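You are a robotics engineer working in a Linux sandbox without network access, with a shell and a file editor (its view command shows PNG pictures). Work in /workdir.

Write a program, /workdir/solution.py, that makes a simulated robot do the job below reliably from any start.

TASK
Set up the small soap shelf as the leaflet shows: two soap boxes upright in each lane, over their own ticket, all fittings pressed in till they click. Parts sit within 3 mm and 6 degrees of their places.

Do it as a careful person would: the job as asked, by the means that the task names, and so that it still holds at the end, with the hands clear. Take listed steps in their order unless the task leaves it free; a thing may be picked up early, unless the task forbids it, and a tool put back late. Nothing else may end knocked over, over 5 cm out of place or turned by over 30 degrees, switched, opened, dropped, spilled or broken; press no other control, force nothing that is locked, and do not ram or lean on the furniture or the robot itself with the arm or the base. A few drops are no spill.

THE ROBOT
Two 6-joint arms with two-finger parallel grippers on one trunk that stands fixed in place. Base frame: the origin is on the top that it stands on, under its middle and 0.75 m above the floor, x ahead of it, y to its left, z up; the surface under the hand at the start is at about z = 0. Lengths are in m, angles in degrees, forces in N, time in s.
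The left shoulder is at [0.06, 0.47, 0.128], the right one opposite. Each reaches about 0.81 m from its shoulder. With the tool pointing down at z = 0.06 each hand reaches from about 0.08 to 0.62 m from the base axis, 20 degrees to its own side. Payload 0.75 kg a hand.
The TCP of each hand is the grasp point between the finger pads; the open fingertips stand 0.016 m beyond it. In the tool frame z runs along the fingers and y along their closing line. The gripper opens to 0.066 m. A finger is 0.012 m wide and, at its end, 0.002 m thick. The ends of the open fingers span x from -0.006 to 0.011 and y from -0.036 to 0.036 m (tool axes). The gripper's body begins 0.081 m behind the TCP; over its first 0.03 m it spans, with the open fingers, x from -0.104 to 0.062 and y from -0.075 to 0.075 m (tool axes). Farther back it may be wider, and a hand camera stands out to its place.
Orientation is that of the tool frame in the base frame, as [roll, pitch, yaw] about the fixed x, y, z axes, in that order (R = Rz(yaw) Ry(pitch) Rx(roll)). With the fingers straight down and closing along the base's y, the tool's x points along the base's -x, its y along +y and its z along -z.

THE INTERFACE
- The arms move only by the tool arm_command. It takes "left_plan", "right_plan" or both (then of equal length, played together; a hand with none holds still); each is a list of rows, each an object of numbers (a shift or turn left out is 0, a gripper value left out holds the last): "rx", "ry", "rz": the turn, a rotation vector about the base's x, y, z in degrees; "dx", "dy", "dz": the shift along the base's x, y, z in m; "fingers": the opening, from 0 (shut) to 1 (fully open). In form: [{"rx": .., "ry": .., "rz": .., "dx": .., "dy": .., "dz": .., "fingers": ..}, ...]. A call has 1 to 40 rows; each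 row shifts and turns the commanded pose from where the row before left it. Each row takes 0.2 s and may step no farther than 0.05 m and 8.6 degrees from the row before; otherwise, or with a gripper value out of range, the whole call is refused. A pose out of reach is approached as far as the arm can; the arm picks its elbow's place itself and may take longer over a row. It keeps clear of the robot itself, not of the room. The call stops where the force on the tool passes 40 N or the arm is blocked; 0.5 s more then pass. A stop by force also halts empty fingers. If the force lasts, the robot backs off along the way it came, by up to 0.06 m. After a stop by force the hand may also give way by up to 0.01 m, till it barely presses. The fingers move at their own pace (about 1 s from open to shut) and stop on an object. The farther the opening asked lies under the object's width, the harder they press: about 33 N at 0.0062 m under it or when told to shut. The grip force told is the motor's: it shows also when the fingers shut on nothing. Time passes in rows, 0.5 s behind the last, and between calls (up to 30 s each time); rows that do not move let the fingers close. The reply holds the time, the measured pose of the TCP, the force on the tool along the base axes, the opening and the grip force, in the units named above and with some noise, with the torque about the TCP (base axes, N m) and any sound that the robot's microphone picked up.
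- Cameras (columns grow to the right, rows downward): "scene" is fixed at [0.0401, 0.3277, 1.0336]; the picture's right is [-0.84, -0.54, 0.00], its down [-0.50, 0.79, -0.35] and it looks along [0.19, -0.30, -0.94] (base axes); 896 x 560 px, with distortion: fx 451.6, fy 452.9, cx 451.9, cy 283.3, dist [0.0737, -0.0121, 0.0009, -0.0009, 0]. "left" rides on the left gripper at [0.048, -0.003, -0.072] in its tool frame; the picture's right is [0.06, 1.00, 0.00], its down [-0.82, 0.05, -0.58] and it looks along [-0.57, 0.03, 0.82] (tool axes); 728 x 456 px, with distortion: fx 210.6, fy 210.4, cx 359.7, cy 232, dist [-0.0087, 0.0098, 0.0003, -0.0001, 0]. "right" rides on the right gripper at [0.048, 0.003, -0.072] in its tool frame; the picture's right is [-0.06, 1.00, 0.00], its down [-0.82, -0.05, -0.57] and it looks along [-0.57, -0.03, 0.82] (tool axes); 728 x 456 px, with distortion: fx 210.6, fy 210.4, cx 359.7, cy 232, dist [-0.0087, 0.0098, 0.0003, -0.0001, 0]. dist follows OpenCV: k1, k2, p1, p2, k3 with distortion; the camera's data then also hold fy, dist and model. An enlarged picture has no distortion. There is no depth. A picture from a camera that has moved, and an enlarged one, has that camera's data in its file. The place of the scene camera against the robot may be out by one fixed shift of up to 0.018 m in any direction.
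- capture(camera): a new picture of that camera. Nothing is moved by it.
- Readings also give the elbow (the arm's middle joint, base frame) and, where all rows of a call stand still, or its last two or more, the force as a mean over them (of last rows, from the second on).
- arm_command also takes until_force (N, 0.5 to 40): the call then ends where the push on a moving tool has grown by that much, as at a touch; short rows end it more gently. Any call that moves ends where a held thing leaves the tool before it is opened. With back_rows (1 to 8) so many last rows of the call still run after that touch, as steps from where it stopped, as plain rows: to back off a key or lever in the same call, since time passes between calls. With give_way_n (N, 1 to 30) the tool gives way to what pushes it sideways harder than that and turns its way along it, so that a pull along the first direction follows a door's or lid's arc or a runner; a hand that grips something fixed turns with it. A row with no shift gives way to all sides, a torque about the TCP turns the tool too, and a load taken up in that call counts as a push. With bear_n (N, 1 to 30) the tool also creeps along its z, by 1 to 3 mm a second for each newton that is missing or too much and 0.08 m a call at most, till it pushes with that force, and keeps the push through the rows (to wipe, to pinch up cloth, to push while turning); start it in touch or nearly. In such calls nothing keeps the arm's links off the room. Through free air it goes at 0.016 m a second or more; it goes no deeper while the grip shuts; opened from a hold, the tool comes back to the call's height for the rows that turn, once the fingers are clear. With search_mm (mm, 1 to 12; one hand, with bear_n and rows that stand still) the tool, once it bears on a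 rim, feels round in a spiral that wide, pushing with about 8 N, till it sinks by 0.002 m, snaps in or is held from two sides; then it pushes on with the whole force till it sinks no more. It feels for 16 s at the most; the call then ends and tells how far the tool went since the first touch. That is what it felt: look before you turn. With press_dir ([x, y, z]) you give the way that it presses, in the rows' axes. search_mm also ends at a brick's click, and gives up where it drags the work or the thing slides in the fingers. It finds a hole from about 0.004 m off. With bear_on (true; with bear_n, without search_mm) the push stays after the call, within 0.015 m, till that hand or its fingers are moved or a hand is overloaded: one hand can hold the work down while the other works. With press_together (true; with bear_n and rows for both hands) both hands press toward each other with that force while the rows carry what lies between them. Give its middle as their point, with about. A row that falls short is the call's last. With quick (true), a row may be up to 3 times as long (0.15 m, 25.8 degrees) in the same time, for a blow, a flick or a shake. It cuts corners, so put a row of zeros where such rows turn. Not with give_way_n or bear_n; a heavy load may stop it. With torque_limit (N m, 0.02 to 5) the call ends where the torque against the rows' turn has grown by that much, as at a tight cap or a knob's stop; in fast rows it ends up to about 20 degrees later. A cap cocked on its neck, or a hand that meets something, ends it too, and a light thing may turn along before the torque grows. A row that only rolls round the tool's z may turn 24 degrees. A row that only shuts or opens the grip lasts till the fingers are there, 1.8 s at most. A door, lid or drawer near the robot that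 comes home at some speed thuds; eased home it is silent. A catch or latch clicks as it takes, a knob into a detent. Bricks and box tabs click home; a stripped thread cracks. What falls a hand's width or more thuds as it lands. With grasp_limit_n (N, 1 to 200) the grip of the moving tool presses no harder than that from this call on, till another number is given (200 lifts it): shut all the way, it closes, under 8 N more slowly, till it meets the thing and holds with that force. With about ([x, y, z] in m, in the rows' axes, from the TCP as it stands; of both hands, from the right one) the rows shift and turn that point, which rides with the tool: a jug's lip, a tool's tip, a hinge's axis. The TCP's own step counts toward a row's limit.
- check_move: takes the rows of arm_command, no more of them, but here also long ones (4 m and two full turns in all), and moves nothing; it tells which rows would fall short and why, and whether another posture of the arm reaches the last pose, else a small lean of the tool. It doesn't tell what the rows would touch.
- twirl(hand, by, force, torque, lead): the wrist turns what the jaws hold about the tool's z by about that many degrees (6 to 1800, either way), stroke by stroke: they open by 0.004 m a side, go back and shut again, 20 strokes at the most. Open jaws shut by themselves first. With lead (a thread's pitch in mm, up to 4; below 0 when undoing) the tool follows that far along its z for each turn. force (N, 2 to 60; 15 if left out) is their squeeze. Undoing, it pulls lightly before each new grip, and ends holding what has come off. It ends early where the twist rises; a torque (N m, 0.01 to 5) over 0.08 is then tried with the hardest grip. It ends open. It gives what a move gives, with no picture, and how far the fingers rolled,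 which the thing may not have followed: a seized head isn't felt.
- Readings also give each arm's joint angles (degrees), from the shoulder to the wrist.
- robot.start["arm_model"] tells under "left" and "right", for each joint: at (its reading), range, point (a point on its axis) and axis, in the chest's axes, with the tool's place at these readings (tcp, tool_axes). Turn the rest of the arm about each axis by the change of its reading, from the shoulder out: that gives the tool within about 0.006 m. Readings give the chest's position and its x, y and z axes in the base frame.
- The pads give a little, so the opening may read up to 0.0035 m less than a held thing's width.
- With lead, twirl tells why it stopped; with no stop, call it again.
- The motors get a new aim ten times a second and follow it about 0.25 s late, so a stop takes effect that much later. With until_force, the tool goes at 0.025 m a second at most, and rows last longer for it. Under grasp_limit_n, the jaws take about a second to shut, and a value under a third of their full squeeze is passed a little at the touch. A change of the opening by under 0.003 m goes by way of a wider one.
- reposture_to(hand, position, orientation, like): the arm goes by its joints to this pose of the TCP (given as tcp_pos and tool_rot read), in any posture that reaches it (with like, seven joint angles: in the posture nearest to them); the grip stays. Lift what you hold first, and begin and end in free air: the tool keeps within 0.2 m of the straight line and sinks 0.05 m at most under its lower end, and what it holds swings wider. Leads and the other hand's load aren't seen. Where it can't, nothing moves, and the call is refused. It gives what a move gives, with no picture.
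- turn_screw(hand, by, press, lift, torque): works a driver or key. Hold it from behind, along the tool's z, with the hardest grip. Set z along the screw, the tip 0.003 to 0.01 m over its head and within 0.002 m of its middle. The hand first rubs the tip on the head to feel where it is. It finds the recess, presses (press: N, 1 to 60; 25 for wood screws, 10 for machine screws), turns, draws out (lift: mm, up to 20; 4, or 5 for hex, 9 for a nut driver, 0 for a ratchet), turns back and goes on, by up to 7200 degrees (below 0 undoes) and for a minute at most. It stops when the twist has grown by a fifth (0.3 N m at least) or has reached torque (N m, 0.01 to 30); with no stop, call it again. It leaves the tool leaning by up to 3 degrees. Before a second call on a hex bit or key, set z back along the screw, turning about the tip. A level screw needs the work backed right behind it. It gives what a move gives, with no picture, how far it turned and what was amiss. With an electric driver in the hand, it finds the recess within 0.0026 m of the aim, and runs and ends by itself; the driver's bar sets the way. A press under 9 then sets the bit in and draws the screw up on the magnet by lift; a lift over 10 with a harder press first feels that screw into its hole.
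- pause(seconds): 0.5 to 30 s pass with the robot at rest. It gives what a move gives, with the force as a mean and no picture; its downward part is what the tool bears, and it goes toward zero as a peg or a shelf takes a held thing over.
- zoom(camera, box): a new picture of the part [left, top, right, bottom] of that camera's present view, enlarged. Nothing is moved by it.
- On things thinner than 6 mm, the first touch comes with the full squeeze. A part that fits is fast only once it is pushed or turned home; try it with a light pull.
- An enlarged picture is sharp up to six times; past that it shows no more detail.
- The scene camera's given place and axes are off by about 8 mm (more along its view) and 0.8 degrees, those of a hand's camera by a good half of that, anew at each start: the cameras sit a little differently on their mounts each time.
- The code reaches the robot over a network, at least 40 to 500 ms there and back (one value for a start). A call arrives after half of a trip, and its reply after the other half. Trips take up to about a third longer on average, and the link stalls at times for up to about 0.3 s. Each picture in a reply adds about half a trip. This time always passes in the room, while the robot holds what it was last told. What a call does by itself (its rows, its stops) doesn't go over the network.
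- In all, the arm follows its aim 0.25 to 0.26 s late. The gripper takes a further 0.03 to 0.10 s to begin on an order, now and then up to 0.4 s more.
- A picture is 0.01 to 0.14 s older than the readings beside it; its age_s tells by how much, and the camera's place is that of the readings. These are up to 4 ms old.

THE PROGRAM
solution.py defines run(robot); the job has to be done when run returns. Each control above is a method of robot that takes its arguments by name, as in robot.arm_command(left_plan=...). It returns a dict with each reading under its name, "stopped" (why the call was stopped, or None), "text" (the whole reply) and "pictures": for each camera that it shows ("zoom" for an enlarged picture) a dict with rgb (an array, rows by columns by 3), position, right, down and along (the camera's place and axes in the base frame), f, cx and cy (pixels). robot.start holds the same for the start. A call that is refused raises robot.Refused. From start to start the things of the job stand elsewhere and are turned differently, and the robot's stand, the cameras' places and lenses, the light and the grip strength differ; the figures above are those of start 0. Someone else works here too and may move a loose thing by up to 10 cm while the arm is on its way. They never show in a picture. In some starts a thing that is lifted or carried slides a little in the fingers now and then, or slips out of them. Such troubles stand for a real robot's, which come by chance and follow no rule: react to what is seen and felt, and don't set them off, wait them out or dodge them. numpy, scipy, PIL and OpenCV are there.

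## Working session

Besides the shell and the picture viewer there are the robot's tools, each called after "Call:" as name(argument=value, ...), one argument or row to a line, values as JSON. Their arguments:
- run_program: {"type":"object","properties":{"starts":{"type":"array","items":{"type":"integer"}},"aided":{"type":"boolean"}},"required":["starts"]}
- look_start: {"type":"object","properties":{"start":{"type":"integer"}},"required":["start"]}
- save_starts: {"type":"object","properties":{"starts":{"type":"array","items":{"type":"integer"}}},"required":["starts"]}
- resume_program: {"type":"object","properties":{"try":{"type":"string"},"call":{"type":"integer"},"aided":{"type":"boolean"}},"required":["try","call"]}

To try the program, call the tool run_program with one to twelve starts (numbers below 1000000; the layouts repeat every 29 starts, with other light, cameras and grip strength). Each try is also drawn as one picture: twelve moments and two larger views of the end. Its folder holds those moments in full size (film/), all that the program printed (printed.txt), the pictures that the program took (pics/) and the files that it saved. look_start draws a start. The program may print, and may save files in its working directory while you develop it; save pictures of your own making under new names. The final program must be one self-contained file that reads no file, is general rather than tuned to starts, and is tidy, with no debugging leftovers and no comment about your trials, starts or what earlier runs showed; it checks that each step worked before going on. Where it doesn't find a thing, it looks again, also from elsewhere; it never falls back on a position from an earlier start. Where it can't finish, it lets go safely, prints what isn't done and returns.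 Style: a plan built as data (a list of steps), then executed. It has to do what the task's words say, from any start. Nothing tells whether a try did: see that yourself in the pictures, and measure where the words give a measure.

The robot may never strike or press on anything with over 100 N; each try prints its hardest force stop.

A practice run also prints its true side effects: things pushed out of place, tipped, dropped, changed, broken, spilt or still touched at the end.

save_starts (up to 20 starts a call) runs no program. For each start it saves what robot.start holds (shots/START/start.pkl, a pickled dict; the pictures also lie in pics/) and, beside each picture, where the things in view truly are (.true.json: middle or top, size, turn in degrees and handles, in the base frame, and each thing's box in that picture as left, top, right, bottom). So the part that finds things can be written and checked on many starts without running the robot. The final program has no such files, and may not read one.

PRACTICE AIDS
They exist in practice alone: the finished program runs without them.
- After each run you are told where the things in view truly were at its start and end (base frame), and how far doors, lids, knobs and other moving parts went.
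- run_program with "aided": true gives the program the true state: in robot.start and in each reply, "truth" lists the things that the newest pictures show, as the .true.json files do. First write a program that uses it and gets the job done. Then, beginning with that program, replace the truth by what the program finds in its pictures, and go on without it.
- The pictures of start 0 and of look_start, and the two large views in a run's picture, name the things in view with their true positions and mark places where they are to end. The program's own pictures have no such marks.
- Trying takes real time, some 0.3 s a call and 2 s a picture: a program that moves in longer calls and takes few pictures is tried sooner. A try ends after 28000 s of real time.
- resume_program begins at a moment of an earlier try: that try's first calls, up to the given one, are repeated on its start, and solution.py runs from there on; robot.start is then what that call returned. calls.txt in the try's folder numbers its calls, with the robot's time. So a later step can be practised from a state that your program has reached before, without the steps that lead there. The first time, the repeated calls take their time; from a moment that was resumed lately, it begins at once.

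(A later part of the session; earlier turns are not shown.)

Call:
run_program(
  starts=[0,2,9,15,16,17],
)

```text
start 0: the program ran to its end; ended at 154 s after 82 calls; force stops 0; side effects: none; picture: runs/010_start0/film.png
truly, at the start (base frame, m): slotted shelf base middle [0.33, -0.019, 0.011], turned -90.0 degrees; lavender soap box middle [0.294, -0.375, 0.026], turned 21.0 degrees; lavender soap box middle [0.274, -0.288, 0.026], turned -55.0 degrees; olive soap box middle [0.404, -0.235, 0.026], turned 16.0 degrees; olive soap box middle [0.181, -0.235, 0.026], turned 59.0 degrees; orange soap box middle [0.403, -0.379, 0.026], turned -178.0 degrees; orange soap box middle [0.125, -0.002, 0.026], turned 143.0 degrees; lane divider middle [0.143, 0.122, 0.023], turned 163.0 degrees; lane divider middle [0.296, 0.225, 0.023], turned -61.0 degrees; lane divider middle [0.324, 0.343, 0.023], turned 91.0 degrees; lane divider middle [0.429, 0.247, 0.023], turned 39.0 degrees; front fence middle [0.579, 0.316, 0.014], turned 127.0 degrees; back stop middle [0.106, 0.297, 0.028], turned 116.0 degrees; lavender price ticket middle [0.46, 0.13, 0.016], turned -96.0 degrees; front fence middle [0.203, 0.302, 0.014], turned 61.0 degrees; back stop middle [0.157, 0.341, 0.014], turned 28.0 degrees
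truly, at the end (base frame, m): slotted shelf base middle [0.33, -0.019, 0.011], turned -90.0 degrees; lavender soap box middle [0.294, -0.375, 0.026], turned 21.0 degrees; lavender soap box middle [0.274, -0.288, 0.026], turned -55.0 degrees; olive soap box middle [0.404, -0.235, 0.026], turned 16.0 degrees; olive soap box middle [0.181, -0.235, 0.026], turned 59.0 degrees; orange soap box middle [0.403, -0.379, 0.026], turned -178.0 degrees; orange soap box middle [0.125, -0.002, 0.026], turned 143.0 degrees; lane divider middle [0.143, 0.122, 0.023], turned 163.0 degrees; lane divider middle [0.296, 0.225, 0.023], turned -61.0 degrees; lane divider middle [0.324, 0.343, 0.023], turned 91.0 degrees; lane divider middle [0.429, 0.247, 0.023], turned 39.0 degrees; front fence middle [0.579, 0.316, 0.014], turned 127.0 degrees; back stop middle [0.106, 0.297, 0.028], turned 116.0 degrees; lavender price ticket middle [0.46, 0.13, 0.016], turned -96.0 degrees; front fence middle [0.203, 0.302, 0.014], turned 61.0 degrees; back stop middle [0.157, 0.341, 0.014], turned 28.0 degrees
right 0.82 551 [0.44 0.31]
right 0.88 671 [0.49 0.31]
right 0.96 560 [0.74 0.54]
right 0.87 660 [0.44 0.21]
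miss [1.02 0.55 0.53 0.57 0.67 0.96 0.81 0.59 0.59 0.66 0.7  0.59 0.73 0.63 0.58 0.88 0.61]
base [331.17 -23.52] -90.31001256671901 cpu 12.483964648
left [ 0.12 -0.03  0.17  1.89 -2.37  6.65] [-4.53 -0.95 -4.62 -0.18  0.1  -0.02]
right [-0.07  0.23  0.37 -2.15  0.48  0.49] [-3.11 -2.84 -2.4  -0.05  0.04  0.14]

start 2: the program ran to its end; ended at 148 s after 82 calls; force stops 0; side effects: none; picture: runs/010_start2/film.png
truly, at the start (base frame, m): slotted shelf base middle [0.24, 0.037, 0.011], turned -160.0 degrees; lavender soap box middle [0.463, -0.243, 0.026], turned -72.0 degrees; lavender soap box middle [0.371, -0.397, 0.026], turned -177.0 degrees; olive soap box middle [0.39, -0.156, 0.026], turned -105.0 degrees; olive soap box middle [0.591, -0.274, 0.026], turned 50.0 degrees; orange soap box middle [0.253, -0.318, 0.026], turned 4.0 degrees; orange soap box middle [0.215, -0.248, 0.026], turned -14.0 degrees; lane divider middle [0.138, 0.267, 0.023], turned 13.0 degrees; lane divider middle [0.428, 0.454, 0.023], turned 175.0 degrees; lane divider middle [0.372, 0.371, 0.023], turned -159.0 degrees; lane divider middle [0.257, 0.408, 0.023], turned -57.0 degrees; front fence middle [0.476, 0.022, 0.014], turned -77.0 degrees; back stop middle [0.559, 0.314, 0.028], turned -134.0 degrees; lavender price ticket middle [0.43, 0.26, 0.016], turned -38.0 degrees; front fence middle [0.619, 0.385, 0.014], turned 80.0 degrees; back stop middle [0.555, 0.463, 0.028], turned -114.0 degrees
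truly, at the end (base frame, m): slotted shelf base middle [0.24, 0.037, 0.011], turned -160.0 degrees; lavender soap box middle [0.463, -0.243, 0.026], turned -72.0 degrees; lavender soap box middle [0.371, -0.397, 0.026], turned -177.0 degrees; olive soap box middle [0.39, -0.156, 0.026], turned -105.0 degrees; olive soap box middle [0.591, -0.274, 0.026], turned 50.0 degrees; orange soap box middle [0.253, -0.318, 0.026], turned 4.0 degrees; orange soap box middle [0.215, -0.248, 0.026], turned -14.0 degrees; lane divider middle [0.138, 0.267, 0.023], turned 13.0 degrees; lane divider middle [0.428, 0.454, 0.023], turned 175.0 degrees; lane divider middle [0.372, 0.371, 0.023], turned -159.0 degrees; lane divider middle [0.257, 0.408, 0.023], turned -57.0 degrees; front fence middle [0.476, 0.022, 0.014], turned -77.0 degrees; back stop middle [0.559, 0.314, 0.028], turned -134.0 degrees; lavender price ticket middle [0.43, 0.26, 0.016], turned -38.0 degrees; front fence middle [0.619, 0.385, 0.014], turned 80.0 degrees; back stop middle [0.555, 0.463, 0.028], turned -114.0 degrees
 0.37]
right 0.8 507 [1.76 0.44]
right 0.88 725 [1.65 0.42]
right 0.94 826 [0.46 0.24]
miss [0.66 0.89 1.35 1.04 0.83 0.93 0.54 1.07 0.76 0.95 0.59 1.08 0.8  1.87 1.03 0.83 1.49 0.86 1.35 1.17 0.65]
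base [234.41  40.64] -160.14269335897106 cpu 14.736653093
left [ 0.93  0.28  0.11 -3.68  2.4   0.01] [ 0.17 -3.86  3.9  -0.36  0.11  0.07]
right [-1.48 -0.12  0.59  5.07  1.13  0.39] [-4.81  2.01  9.8  -0.38 -0.25 -0.02]

start 9: the program ran to its end; ended at 168 s after 82 calls; force stops 0; side effects: none; picture: runs/010_start9/film.png
truly, at the start (base frame, m): slotted shelf base middle [0.394, 0.167, 0.011], turned -88.0 degrees; lavender soap box middle [0.122, -0.251, 0.026], turned 34.0 degrees; lavender soap box middle [0.344, -0.149, 0.026], turned 178.0 degrees; olive soap box middle [0.269, -0.253, 0.026], turned 44.0 degrees; olive soap box middle [0.495, -0.062, 0.026], turned -119.0 degrees; orange soap box middle [0.148, -0.034, 0.026], turned -137.0 degrees; orange soap box middle [0.247, -0.103, 0.026], turned -10.0 degrees; lane divider middle [0.236, 0.381, 0.023], turned 166.0 degrees; lane divider middle [0.217, 0.151, 0.023], turned -9.0 degrees; lane divider middle [0.336, 0.451, 0.023], turned 104.0 degrees; lane divider middle [0.513, 0.49, 0.023], turned 14.0 degrees; front fence middle [0.446, 0.388, 0.014], turned -59.0 degrees; back stop middle [0.359, 0.359, 0.028], turned -5.0 degrees; lavender price ticket middle [0.517, 0.287, 0.016], turned -101.0 degrees; front fence middle [0.399, 0.63, 0.014], turned 100.0 degrees; back stop middle [0.597, 0.614, 0.028], turned -20.0 degrees
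truly, at the end (base frame, m): slotted shelf base middle [0.394, 0.167, 0.011], turned -88.0 degrees; lavender soap box middle [0.122, -0.251, 0.026], turned 34.0 degrees; lavender soap box middle [0.344, -0.149, 0.026], turned 178.0 degrees; olive soap box middle [0.269, -0.253, 0.026], turned 44.0 degrees; olive soap box middle [0.495, -0.062, 0.026], turned -119.0 degrees; orange soap box middle [0.148, -0.034, 0.026], turned -137.0 degrees; orange soap box middle [0.247, -0.103, 0.026], turned -10.0 degrees; lane divider middle [0.236, 0.381, 0.023], turned 166.0 degrees; lane divider middle [0.217, 0.151, 0.023], turned -9.0 degrees; lane divider middle [0.336, 0.451, 0.023], turned 104.0 degrees; lane divider middle [0.513, 0.49, 0.023], turned 14.0 degrees; front fence middle [0.446, 0.388, 0.014], turned -59.0 degrees; back stop middle [0.359, 0.359, 0.028], turned -5.0 degrees; lavender price ticket middle [0.517, 0.287, 0.016], turned -101.0 degrees; front fence middle [0.399, 0.63, 0.014], turned 100.0 degrees; back stop middle [0.597, 0.614, 0.028], turned -20.0 degrees
 755 [1.08 0.31]
right 0.93 797 [2.18 0.44]
right 0.91 480 [0.75 0.11]
right 0.8 616 [0.62 0.27]
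miss [0.68 0.53 0.31 0.57 2.25 0.2  0.81 1.11 0.7  0.38 0.94 0.33 0.41 0.63 0.8  0.75 0.45 0.52]
base [394.84 169.4 ] -87.53331248853856 cpu 12.737262444999999
left [-0.46 -0.01  0.3   0.27 -0.    1.23] [ 2.21 -5.15  3.37  0.09 -0.1  -0.17]
right [-1.   -0.28  0.22  3.27 -0.57  0.56] [ 0.61  0.74  1.36  0.22 -0.28 -0.19]

start 15: the program crashed; ended at 14 s after 11 calls; force stops 1, the hardest at 44 N; side effects: none; picture: runs/010_start15/film.png
truly, at the start (base frame, m): slotted shelf base middle [0.278, 0.0, 0.011], turned -90.0 degrees; lavender soap box middle [0.108, -0.067, 0.026], turned 129.0 degrees; lavender soap box middle [0.134, -0.206, 0.026], turned -10.0 degrees; olive soap box middle [0.336, -0.291, 0.026], turned -8.0 degrees; olive soap box middle [0.23, -0.366, 0.026], turned 88.0 degrees; orange soap box middle [0.498, -0.389, 0.026], turned -96.0 degrees; orange soap box middle [0.426, -0.294, 0.026], turned -55.0 degrees; lane divider middle [0.42, 0.344, 0.023], turned 88.0 degrees; lane divider middle [0.418, 0.176, 0.023], turned -171.0 degrees; lane divider middle [0.258, 0.529, 0.023], turned -50.0 degrees; lane divider middle [0.25, 0.411, 0.023], turned 58.0 degrees; front fence middle [0.029, 0.315, 0.014], turned 53.0 degrees; back stop middle [0.289, 0.313, 0.028], turned -18.0 degrees; lavender price ticket middle [0.12, 0.044, 0.016], turned -63.0 degrees; front fence middle [0.165, 0.221, 0.014], turned -8.0 degrees; back stop middle [0.54, 0.395, 0.028], turned -171.0 degrees
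truly, at the end (base frame, m): slotted shelf base middle [0.278, 0.0, 0.011], turned -90.0 degrees; lavender soap box middle [0.108, -0.067, 0.026], turned 129.0 degrees; lavender soap box middle [0.134, -0.206, 0.026], turned -10.0 degrees; olive soap box middle [0.336, -0.291, 0.026], turned -8.0 degrees; olive soap box middle [0.23, -0.366, 0.026], turned 88.0 degrees; orange soap box middle [0.498, -0.389, 0.026], turned -96.0 degrees; orange soap box middle [0.426, -0.294, 0.026], turned -55.0 degrees; lane divider middle [0.42, 0.344, 0.023], turned 88.0 degrees; lane divider middle [0.418, 0.176, 0.023], turned -171.0 degrees; lane divider middle [0.258, 0.529, 0.023], turned -50.0 degrees; lane divider middle [0.25, 0.411, 0.023], turned 58.0 degrees; front fence middle [0.029, 0.315, 0.014], turned 53.0 degrees; back stop middle [0.289, 0.313, 0.028], turned -18.0 degrees; lavender price ticket middle [0.12, 0.044, 0.016], turned -63.0 degrees; front fence middle [0.165, 0.221, 0.014], turned -8.0 degrees; back stop middle [0.54, 0.395, 0.028], turned -171.0 degrees
Traceback (most recent call last):
  File "solution.py", line 6, in run
    arms,base,views=survey(robot)
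                    ~~~~~~^^^^^^^
  File "/workdir/dev/survey0.py", line 27, in survey
    a.go([sweep_posture(a,*p)]); views.append(a.look())
    ~~~~^^^^^^^^^^^^^^^^^^^^^^^
  File "/tmp/_all.py", line 714, in go
    raise Trouble(f"the {self.side} arm stopped: {self.reply['stopped']}")
core.Trouble: the left arm stopped: stopped in row 4 (left hand): the force on the tool passed its limit at 44 N (the readings are from after the stop); the commanded pose is now the measured one

start 16: the program ran to its end; ended at 137 s after 82 calls; force stops 0; side effects: none; picture: runs/010_start16/film.png
truly, at the start (base frame, m): slotted shelf base middle [0.368, 0.023, 0.011], turned -88.0 degrees; lavender soap box middle [0.51, -0.284, 0.026], turned 54.0 degrees; lavender soap box middle [0.21, 0.033, 0.026], turned -57.0 degrees; olive soap box middle [0.125, -0.123, 0.026], turned -41.0 degrees; olive soap box middle [0.242, -0.318, 0.026], turned 100.0 degrees; orange soap box middle [0.227, -0.117, 0.026], turned 50.0 degrees; orange soap box middle [0.411, -0.381, 0.026], turned 114.0 degrees; lane divider middle [0.17, 0.162, 0.023], turned -127.0 degrees; lane divider middle [0.436, 0.292, 0.023], turned 85.0 degrees; lane divider middle [0.291, 0.503, 0.023], turned -38.0 degrees; lane divider middle [0.518, 0.535, 0.023], turned -102.0 degrees; front fence middle [0.338, 0.381, 0.014], turned -115.0 degrees; back stop middle [0.226, 0.369, 0.028], turned -155.0 degrees; lavender price ticket middle [0.499, 0.023, 0.016], turned 112.0 degrees; front fence middle [0.565, 0.316, 0.014], turned 128.0 degrees; back stop middle [0.505, 0.178, 0.028], turned -70.0 degrees
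truly, at the end (base frame, m): slotted shelf base middle [0.368, 0.023, 0.011], turned -88.0 degrees; lavender soap box middle [0.51, -0.284, 0.026], turned 54.0 degrees; lavender soap box middle [0.21, 0.033, 0.026], turned -57.0 degrees; olive soap box middle [0.125, -0.123, 0.026], turned -41.0 degrees; olive soap box middle [0.242, -0.318, 0.026], turned 100.0 degrees; orange soap box middle [0.227, -0.117, 0.026], turned 50.0 degrees; orange soap box middle [0.411, -0.381, 0.026], turned 114.0 degrees; lane divider middle [0.17, 0.162, 0.023], turned -127.0 degrees; lane divider middle [0.436, 0.292, 0.023], turned 85.0 degrees; lane divider middle [0.291, 0.503, 0.023], turned -38.0 degrees; lane divider middle [0.518, 0.535, 0.023], turned -102.0 degrees; front fence middle [0.338, 0.381, 0.014], turned -115.0 degrees; back stop middle [0.226, 0.369, 0.028], turned -155.0 degrees; lavender price ticket middle [0.499, 0.023, 0.016], turned 112.0 degrees; front fence middle [0.565, 0.316, 0.014], turned 128.0 degrees; back stop middle [0.505, 0.178, 0.028], turned -70.0 degrees
right 0.92 737 [0.33 0.27]
right 0.99 843 [0.96 0.34]
right 0.86 686 [0.8  0.21]
right 0.83 504 [0.76 0.19]
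miss [0.47 0.65 0.58 0.4  0.81 0.74 0.66 1.   1.08 0.81 0.8  0.61 0.39 0.5  0.88 0.56 0.5 ]
base [369.23  22.71] -88.77542840550153 cpu 12.433442336
left [ 0.61  0.19  0.23 -1.03 -1.09  1.01] [-0.42  2.67  0.34  0.32 -0.08 -0.08]
right [-0.69  0.2  -0.11  0.97  0.81  3.53] [-2.59 -5.56 -5.15 -0.2  -0.16  0.08]

start 17: the program ran to its end; ended at 137 s after 82 calls; force stops 0; side effects: none; picture: runs/010_start17/film.png
truly, at the start (base frame, m): slotted shelf base middle [0.42, 0.043, 0.011], turned -90.0 degrees; lavender soap box middle [0.11, -0.226, 0.026], turned 133.0 degrees; lavender soap box middle [0.319, -0.163, 0.026], turned -169.0 degrees; olive soap box middle [0.467, -0.274, 0.026], turned 50.0 degrees; olive soap box middle [0.48, -0.167, 0.026], turned 38.0 degrees; orange soap box middle [0.262, -0.327, 0.026], turned -70.0 degrees; orange soap box middle [0.367, -0.238, 0.026], turned 138.0 degrees; lane divider middle [0.246, 0.223, 0.023], turned -34.0 degrees; lane divider middle [0.306, 0.319, 0.023], turned -86.0 degrees; lane divider middle [0.277, 0.358, 0.023], turned -84.0 degrees; lane divider middle [0.429, 0.399, 0.023], turned -88.0 degrees; front fence middle [0.389, 0.47, 0.014], turned -159.0 degrees; back stop middle [0.455, 0.342, 0.028], turned -177.0 degrees; lavender price ticket middle [0.39, 0.264, 0.016], turned -113.0 degrees; front fence middle [0.507, 0.542, 0.014], turned -34.0 degrees; back stop middle [0.662, 0.378, 0.028], turned 151.0 degrees
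truly, at the end (base frame, m): slotted shelf base middle [0.42, 0.043, 0.011], turned -90.0 degrees; lavender soap box middle [0.11, -0.226, 0.026], turned 133.0 degrees; lavender soap box middle [0.319, -0.163, 0.026], turned -169.0 degrees; olive soap box middle [0.467, -0.274, 0.026], turned 50.0 degrees; olive soap box middle [0.48, -0.167, 0.026], turned 38.0 degrees; orange soap box middle [0.262, -0.327, 0.026], turned -70.0 degrees; orange soap box middle [0.367, -0.238, 0.026], turned 138.0 degrees; lane divider middle [0.246, 0.223, 0.023], turned -34.0 degrees; lane divider middle [0.306, 0.319, 0.023], turned -86.0 degrees; lane divider middle [0.277, 0.358, 0.023], turned -84.0 degrees; lane divider middle [0.429, 0.399, 0.023], turned -88.0 degrees; front fence middle [0.389, 0.47, 0.014], turned -159.0 degrees; back stop middle [0.455, 0.342, 0.028], turned -177.0 degrees; lavender price ticket middle [0.39, 0.264, 0.016], turned -113.0 degrees; front fence middle [0.507, 0.542, 0.014], turned -34.0 degrees; back stop middle [0.662, 0.378, 0.028], turned 151.0 degrees
0.8  0.51]
right 0.86 673 [1.13 0.51]
right 0.98 724 [1.94 0.16]
right 0.89 711 [0.92 0.84]
right 0.97 517 [0.8  0.29]
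miss [0.72 0.82 0.82 0.7  0.53 1.17 0.91 0.69 0.98 0.92 1.2  0.87 1.16 0.47]
base [422.33  45.65] -89.824734189455 cpu 11.101382817000001
left [ 0.26 -0.08  0.13 -1.75 -0.07  0.01] [-2.5   5.49 -5.66 -0.43  0.04  0.1 ]
right [ 0.43  0.31 -0.56 -0.58 -0.3  -1.07] [ 0.48 -1.88 -2.03  0.14 -0.13 -0.14]
```

View /workdir/runs/010_start15/film.png

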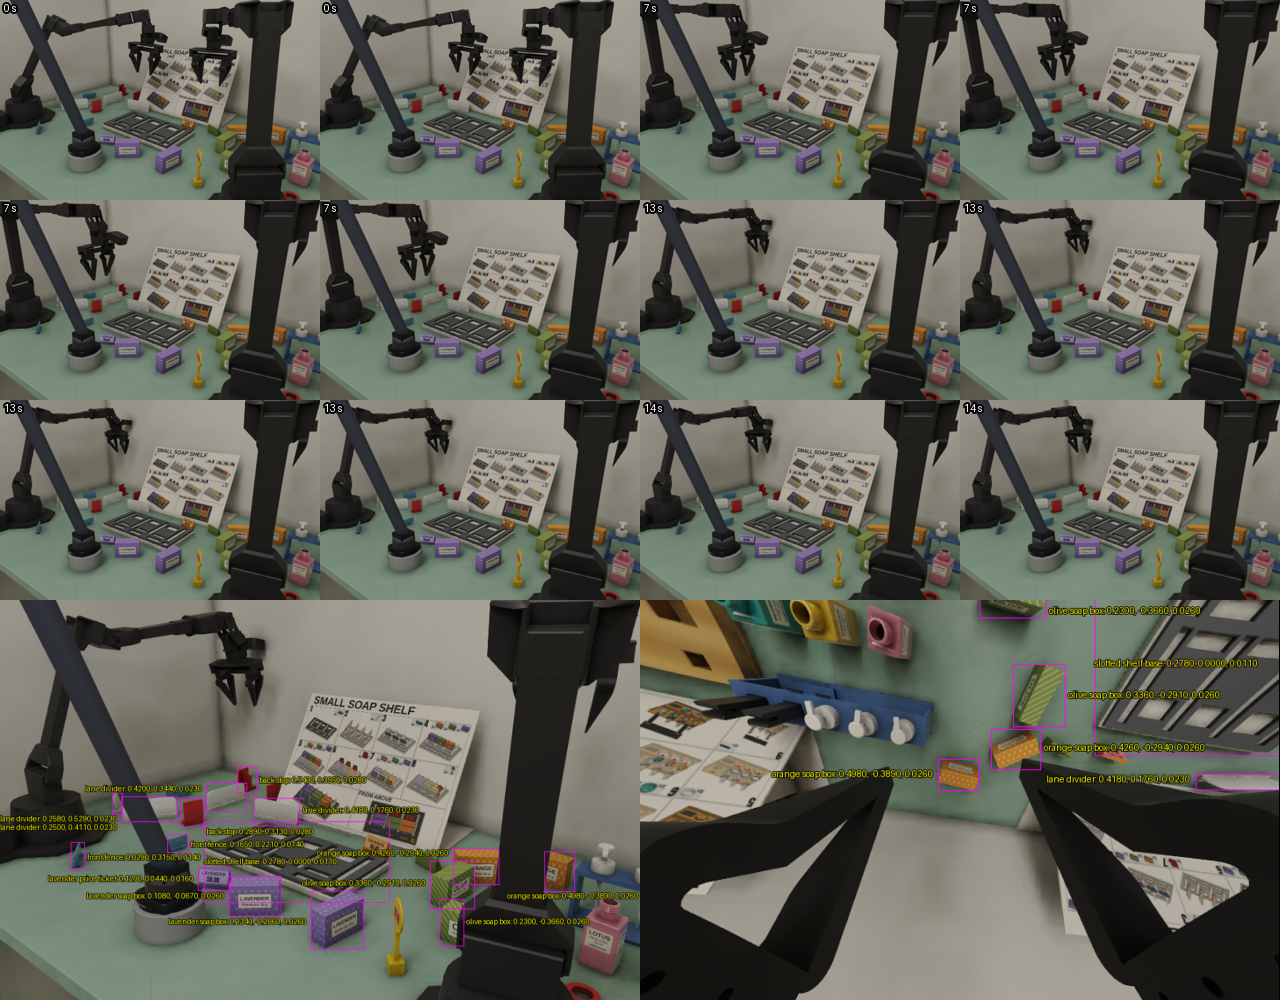

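```bash
cd /workdir; tail -5 runs/010_start15/calls.txt | cut -c1-600; python - <<'E'
import json,numpy as np
for s in range(20):
    j=json.load(open(f'shots/{s}/pics/000_scene.json')); print(s,np.round(j['position'],2),np.round(j['along'],2))
E
```

```text
7 11.2 s arm_command
8 11.2 s capture
9 13.1 s arm_command
10 13.1 s capture
11 14.4 s arm_command
0 [0.04 0.33 1.03] [ 0.19 -0.3  -0.94]
1 [-0.1  -0.8   1.05] [ 0.39  0.61 -0.69]
2 [-0.11  0.35  1.36] [ 0.37 -0.21 -0.91]
3 [-0.17  0.04  1.47] [ 0.29  0.03 -0.96]
4 [ 0.01 -0.45  0.9 ] [ 0.26  0.47 -0.84]
5 [ 0.07 -0.2   1.08] [ 0.22  0.26 -0.94]
6 [0.12 0.06 1.08] [ 0.26  0.06 -0.96]
7 [0.08 0.18 1.16] [ 0.29 -0.15 -0.95]
8 [-0.08 -0.58  0.79] [ 0.43  0.59 -0.68]
9 [-0.24 -0.7   1.52] [ 0.32  0.45 -0.83]
10 [-0.01  0.04  1.11] [ 0.3  -0.06 -0.95]
11 [0.1  0.14 1.11] [ 0.27  0.   -0.96]
12 [-0.1  -0.26  1.42] [ 0.31  0.2  -0.93]
13 [-0.02  0.24  1.39] [ 0.28 -0.18 -0.94]
14 [ 0.05 -0.17  1.1 ] [ 0.23  0.11 -0.97]
15 [-0.42 -0.6   0.44] [ 0.74  0.58 -0.33]
16 [0.06 0.38 1.08] [ 0.2  -0.28 -0.94]
17 [-0.07  0.37  1.37] [ 0.3  -0.19 -0.93]
18 [-0.09 -0.23  1.41] [ 0.28  0.15 -0.95]
19 [0.09 0.33 1.06] [ 0.26 -0.26 -0.93]
```

```bash
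cd /workdir; ls; ls src dev runs; wc -l src/*.py; cat src/a_geometry.py src/b_parts.py
```

```text
dev
pics
runs
shots
solution.py
src
start0
dev:
__pycache__
armfit.py
armgrav.py
basefit.pkl
basefit.py
basefit2.py
core.py
kin.py
kit.py
kit2.py
lagfit.py
lagfit2.py
lst.py
m.png
m10.png
m11.png
m2.png
mont.py
partfit.py
shapefit.py
survey0.py
t1.py
t2.py

runs:
002_start1
003_start3
004_start0
004_start1
005_start0
005_start2
005_start3
005_start4
005_start5
005_start6
005_start7
006_start7
007_start10
007_start11
008_start15
009_start7
010_start0
010_start15
010_start16
010_start17
010_start2
010_start9

src:
a_geometry.py
b_parts.py
c_vision.py
d_arm.py
e_base.py
  201 src/a_geometry.py
   96 src/b_parts.py
  232 src/c_vision.py
  201 src/d_arm.py
   74 src/e_base.py
  804 total
import functools
import itertools
import math
from dataclasses import dataclass

import cv2
import numpy as np
from scipy.optimize import least_squares
from scipy.spatial import ConvexHull, cKDTree
from scipy.spatial.transform import Rotation

MM = 1e-3
DEG = np.pi / 180


# ---------------------------------------------------------------- poses (4 x 4 matrices)

def pose(position=(0, 0, 0), rotation=None):
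    out = np.eye(4)
    out[:3, 3] = position
    if rotation is not None:
        out[:3, :3] = rotation
    return out


def rot_x(a):
    return np.array([[1, 0, 0], [0, np.cos(a), -np.sin(a)], [0, np.sin(a), np.cos(a)]])


def rot_y(a):
    return np.array([[np.cos(a), 0, np.sin(a)], [0, 1, 0], [-np.sin(a), 0, np.cos(a)]])


def rot_z(a):
    return np.array([[np.cos(a), -np.sin(a), 0], [np.sin(a), np.cos(a), 0], [0, 0, 1]])


def flat(x, y, yaw=0.0, z=0.0):
    return pose((x, y, z), rot_z(yaw))


def inverse(p):
    return pose(-p[:3, :3].T @ p[:3, 3], p[:3, :3].T)


def apply(p, points):
    return np.asarray(points) @ p[:3, :3].T + p[:3, 3]


def from_twist(t):
    """The pose that shifts by t[:3] and turns by the rotation vector t[3:]."""
    return pose(t[:3], cv2.Rodrigues(np.array(t[3:], float))[0])


def to_twist(p):
    return np.concatenate([p[:3, 3], rotation_vector(p[:3, :3])])


def rotation_vector(r):
    axis = np.array([r[2, 1] - r[1, 2], r[0, 2] - r[2, 0], r[1, 0] - r[0, 1]]) / 2
    sine, cosine = math.sqrt(axis @ axis), (r[0, 0] + r[1, 1] + r[2, 2] - 1) / 2
    if cosine < -0.9:
        return Rotation.from_matrix(r).as_rotvec()
    return axis * math.atan2(sine, cosine) / max(sine, 1e-15)


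def turn_between(a, b):
    """The rotation vector, in the common frame, that turns pose a into pose b."""
    return rotation_vector(b[:3, :3] @ a[:3, :3].T)


def between(a, b, share):
    return a @ from_twist(to_twist(inverse(a) @ b) * share)


def yaw_of(p):
    return np.arctan2(p[1, 0], p[0, 0])


def wrap(a):
    return (a + np.pi) % (2 * np.pi) - np.pi


def unit(v):
    return v / np.maximum(np.linalg.norm(v, axis=-1, keepdims=True), 1e-12)


def shifted(p, shift):
    return pose(p[:3, 3] + shift, p[:3, :3])


def raised(p, height):
    return shifted(p, (0, 0, height))


def apart(a, b):
    """Distance and angle between two poses."""
    t = to_twist(inverse(a) @ b)
    return np.linalg.norm(t[:3]), np.linalg.norm(t[3:])


# ---------------------------------------------------------------- solids

class Solid:
    """The convex hull of some corners (mm), with edges rounded by a radius (mm)."""

    def __init__(self, corners, rounding=0.0):
        self.corners = np.array(corners, float) * MM
        self.rounding = rounding * MM
        hull = ConvexHull(self.corners)
        _, first, face = np.unique(np.round(hull.equations * [1, 1, 1, 100], 4) + 0.0, axis=0,
                                   return_index=True, return_inverse=True)
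        face = face.ravel()
        self.normals, self.offsets = hull.equations[first, :3], hull.equations[first, 3]
        self.edges = []
        for i, others in enumerate(hull.neighbors):
            for k, j in enumerate(others):
                if j > i and face[i] != face[j]:
                    a, b = self.corners[np.delete(hull.simplices[i], k)]
                    self.edges.append((a, b, self.normals[face[i]], self.normals[face[j]]))

    def distance(self, points):
        """A lower bound of each point's distance from the solid; negative inside."""
        return (points @ self.normals.T + self.offsets).max(-1)

    def entry(self, origin, rays, grow=0.0):
        """How far along each ray (in lengths of it) the solid begins; inf for a miss."""
        rate = rays @ self.normals.T
        rate = np.where(np.abs(rate) < 1e-12, 1e-12, rate)
        at = -(self.normals @ origin + self.offsets - grow) / rate
        enter = np.where(rate < 0, at, -np.inf).max(1)
        leave = np.where(rate > 0, at, np.inf).min(1)
        return np.where((enter < leave) & (leave > 0), enter, np.inf)


def block(xs, ys, zs, rounding=0.0):
    return Solid(list(itertools.product(xs, ys, zs)), rounding)


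def prism(profile, span, axis, rounding=0.0):
    """A profile in the two other axes, drawn along one axis."""
    return Solid([np.insert(np.array(p, float), axis, s) for p in profile for s in span], rounding)


def arc(centre, radius, begin, end, count):
    a = np.linspace(begin, end, count) * DEG
    return [tuple(p) for p in np.c_[np.cos(a), np.sin(a)] * radius + centre]


def both(half):
    return -half, half


class Shape:
    """A rigid thing made of solids."""

    def __init__(self, solids, spacing=1.5 * MM):
        self.solids = solids
        self.corners = np.vstack([s.corners for s in solids])
        self.middle = (self.corners.min(0) + self.corners.max(0)) / 2
        self.radius = np.linalg.norm(self.corners - self.middle, axis=1).max()
        samples = []
        for solid in solids:
            for a, b, na, nb in solid.edges:
                count = int(np.linalg.norm(b - a) / spacing + 0.5)
                for k in range(count):
                    samples.append(np.r_[a + (b - a) * (k + 0.5) / count, unit(b - a), na, nb,
                                         solid.rounding])
        self.samples = np.array(samples)
        self.points = np.vstack([self.corners, self.samples[:, :3]])

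    def distance(self, points):
        return np.min([s.distance(points) for s in self.solids], axis=0)

    def entry(self, origin, rays, grow=0.0):
        return np.min([s.entry(origin, rays, grow) for s in self.solids], axis=0)

    def outline(self, eye, tops=False):
        """Points on the silhouette seen from eye, and the outward direction at each.

        With tops, the borders of the upward faces count too."""
        s = self.samples
        point, along, na, nb, rounding = s[:, :3], s[:, 3:6], s[:, 6:9], s[:, 9:12], s[:, 12:]
        sight = eye - point
        fa, fb = (na * sight).sum(1) > 0, (nb * sight).sum(1) > 0
        out = unit(np.cross(along, sight))
        rim = fa != fb
        up_a, up_b = na[:, 2] > 0.6, nb[:, 2] > 0.6
        crease = tops & fa & fb & (up_a != up_b)
        away = np.where(rim[:, None], na + nb, np.where(up_a[:, None], nb - na, na - nb))
        out *= np.sign((out * away).sum(1))[:, None]
        towards = np.where(rim[:, None], out, unit(na + nb))
        point = point + rounding * (towards - (na + nb) / (1 + (na * nb).sum(1))[:, None])
        keep = rim | crease
        point, out, crease = point[keep], out[keep], crease[keep]
        lit = (tops & ((fa & up_a) | (fb & up_b)))[keep]
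        beside = self.entry(eye, point + out * 0.9 * MM - eye)
        reach = np.linalg.norm(point - eye, axis=1)
        shown = (self.entry(eye, point - eye) > 1 - 2.5 * MM / reach)
        keep = shown & (np.isinf(beside) | crease | (lit & (beside > 1 + 3 * MM / reach)))
        return point[keep], out[keep]
# ---------------------------------------------------------------- the kit (mm)
# Each part has its origin under its middle and its front toward -y; so has the base.

@dataclass(frozen=True)
class Grip:
    axis: int               # of the part, along which the fingers close
    tips: tuple             # where the middle between the fingertips goes
    width: float            # of the part there
    opening: float          # of the fingers on the way in
    cost: float = 0.0


@dataclass(frozen=True, eq=False)
class Kind:
    name: str
    colour: str
    count: int
    shape: Shape
    grips: list
    two_faced: bool         # whether it is the same after half a turn

    def traces(self, eye):
        return [(*self.shape.outline(eye), self.colour)]


ROUND = 0.6
LANES = {"lavender": -84, "olive": 0, "orange": 84}
DIVIDER = Kind(
    "divider", "white", 4,
    Shape([block(both(7), both(58), (0, 7), ROUND),
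           prism([(-58, 6), (58, 6)] + arc((48, 36), 10, 0, 90, 4) + arc((-48, 36), 10, 90, 180, 4),
                 both(1.5), 0, ROUND)]),
    [Grip(0, (0, y, 18), 3, 22, abs(y) / 30) for y in (0, -15, 15, -30, 30)], True)
FENCE = Kind(
    "front fence", "blue", 3,
    Shape([block(both(26), both(7), (0, 7), ROUND), block(both(34), both(1.5), (7, 27), ROUND)]),
    [Grip(1, (x, 0, 11), 3, 22, abs(x) / 15) for x in (0, -12, 12)], True)
STOP = Kind(
    "back stop", "red", 3,
    Shape([block(both(22), both(14), (0, 7), ROUND), block(both(22), (-14, -11), (6, 56), ROUND),
           prism([(-12, 6), (14, 6), (14, 40), (-12, 53)], both(2), 0, ROUND)]),
    [Grip(0, (0, 7, 27), 4, 20), Grip(0, (0, 10, 29), 4, 20, 0.5)], False)
FLAG = Kind(
    "flag", "yellow", 1,
    Shape([block(both(10), both(10), (0, 18), ROUND), block(both(3.9), both(3), (17, 64), ROUND),
           prism(arc((0, 83), 22, 0, 340, 18), both(1.5), 1)]),
    [Grip(1, (0, 0, 36), 6, 24)], True)
BOXES = {colour: Kind(
    colour + " box", colour, 2, Shape([block(both(38), both(15), (0, 52))]),
    [Grip(1, (x, 0, 32), 30, 46, abs(x) / 12) for x in (0, -12, 12)], True) for colour in LANES}
TICKETS = {colour: Kind(
    colour + " ticket", colour, 1,
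    Shape([prism([(-8, 0), (8, 0), (8, 31), (3, 31), (-8, 9)], both(27), 0, ROUND)]),
    [Grip(0, (0, 1, 12), 54, 66)], False) for colour in LANES}
KINDS = [*BOXES.values(), DIVIDER, FLAG, STOP, FENCE, *TICKETS.values()]

FLOOR, DECK, CHAMFER = 13, 21, 2.5
PLATE = Shape([block(both(152), both(82), (FLOOR, DECK))], spacing=4 * MM)
BASE = Shape([block(both(156), both(86), (0, FLOOR)), *PLATE.solids], spacing=4 * MM)
SLOTS = ([(u, 14, 15, 117) for u in (-126, -42, 42, 126)] + [(134, -65, 21, 21)]
         + [(u, *slot) for u in LANES.values()
            for slot in ((44.4, 45, 29), (-36, 53, 15), (-64.7, 55, 16.2))])


def slot_outline(slot, eye):
    """The border of what an eye sees of a slot's light floor."""
    middle, half, eye = np.array(slot[:2]), np.array(slot[2:]) / 2, eye / MM
    sides = {}
    for axis, sign in itertools.product((0, 1), (-1, 1)):
        edges = [(middle[axis] + sign * (half[axis] + more), z)
                 for more, z in ((0, FLOOR), (0, DECK - CHAMFER), (CHAMFER, DECK))]
        shade = [eye[axis] + (at - eye[axis]) * (eye[2] - FLOOR) / (eye[2] - z) for at, z in edges]
        inner = int(np.argmin(np.array(shade) * sign))
        sides[axis, sign] = (*edges[inner], shade[inner])
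    spans = [(sides[axis, -1][2], sides[axis, 1][2]) for axis in (0, 1)]
    if min(high - low for low, high in spans) < 4:
        return np.zeros((0, 3)), np.zeros((0, 3))
    points, outs = [], []
    for (axis, sign), (at, z, _) in sides.items():
        low, high = spans[1 - axis]
        run = np.linspace(low + 2, high - 2, int((high - low) / 3.5) + 1)
        point = np.full((len(run), 3), float(z))
        point[:, axis] = at
        point[:, 1 - axis] = eye[1 - axis] + (run - eye[1 - axis]) * (eye[2] - z) / (eye[2] - FLOOR)
        out = unit(np.cross(np.eye(3)[1 - axis], eye - point))
        points.append(point * MM)
        outs.append(out * np.sign(out[:, axis:axis + 1] * sign))
    return np.vstack(points), np.vstack(outs)


def base_traces(slots):
    """The outlines of the base's dark plate and of these empty slots."""
    def traces(eye):
        point, out = PLATE.outline(eye)
        return [(point, -out, "bright")] + [(*slot_outline(slot, eye), "bright") for slot in slots]
    return traces
```

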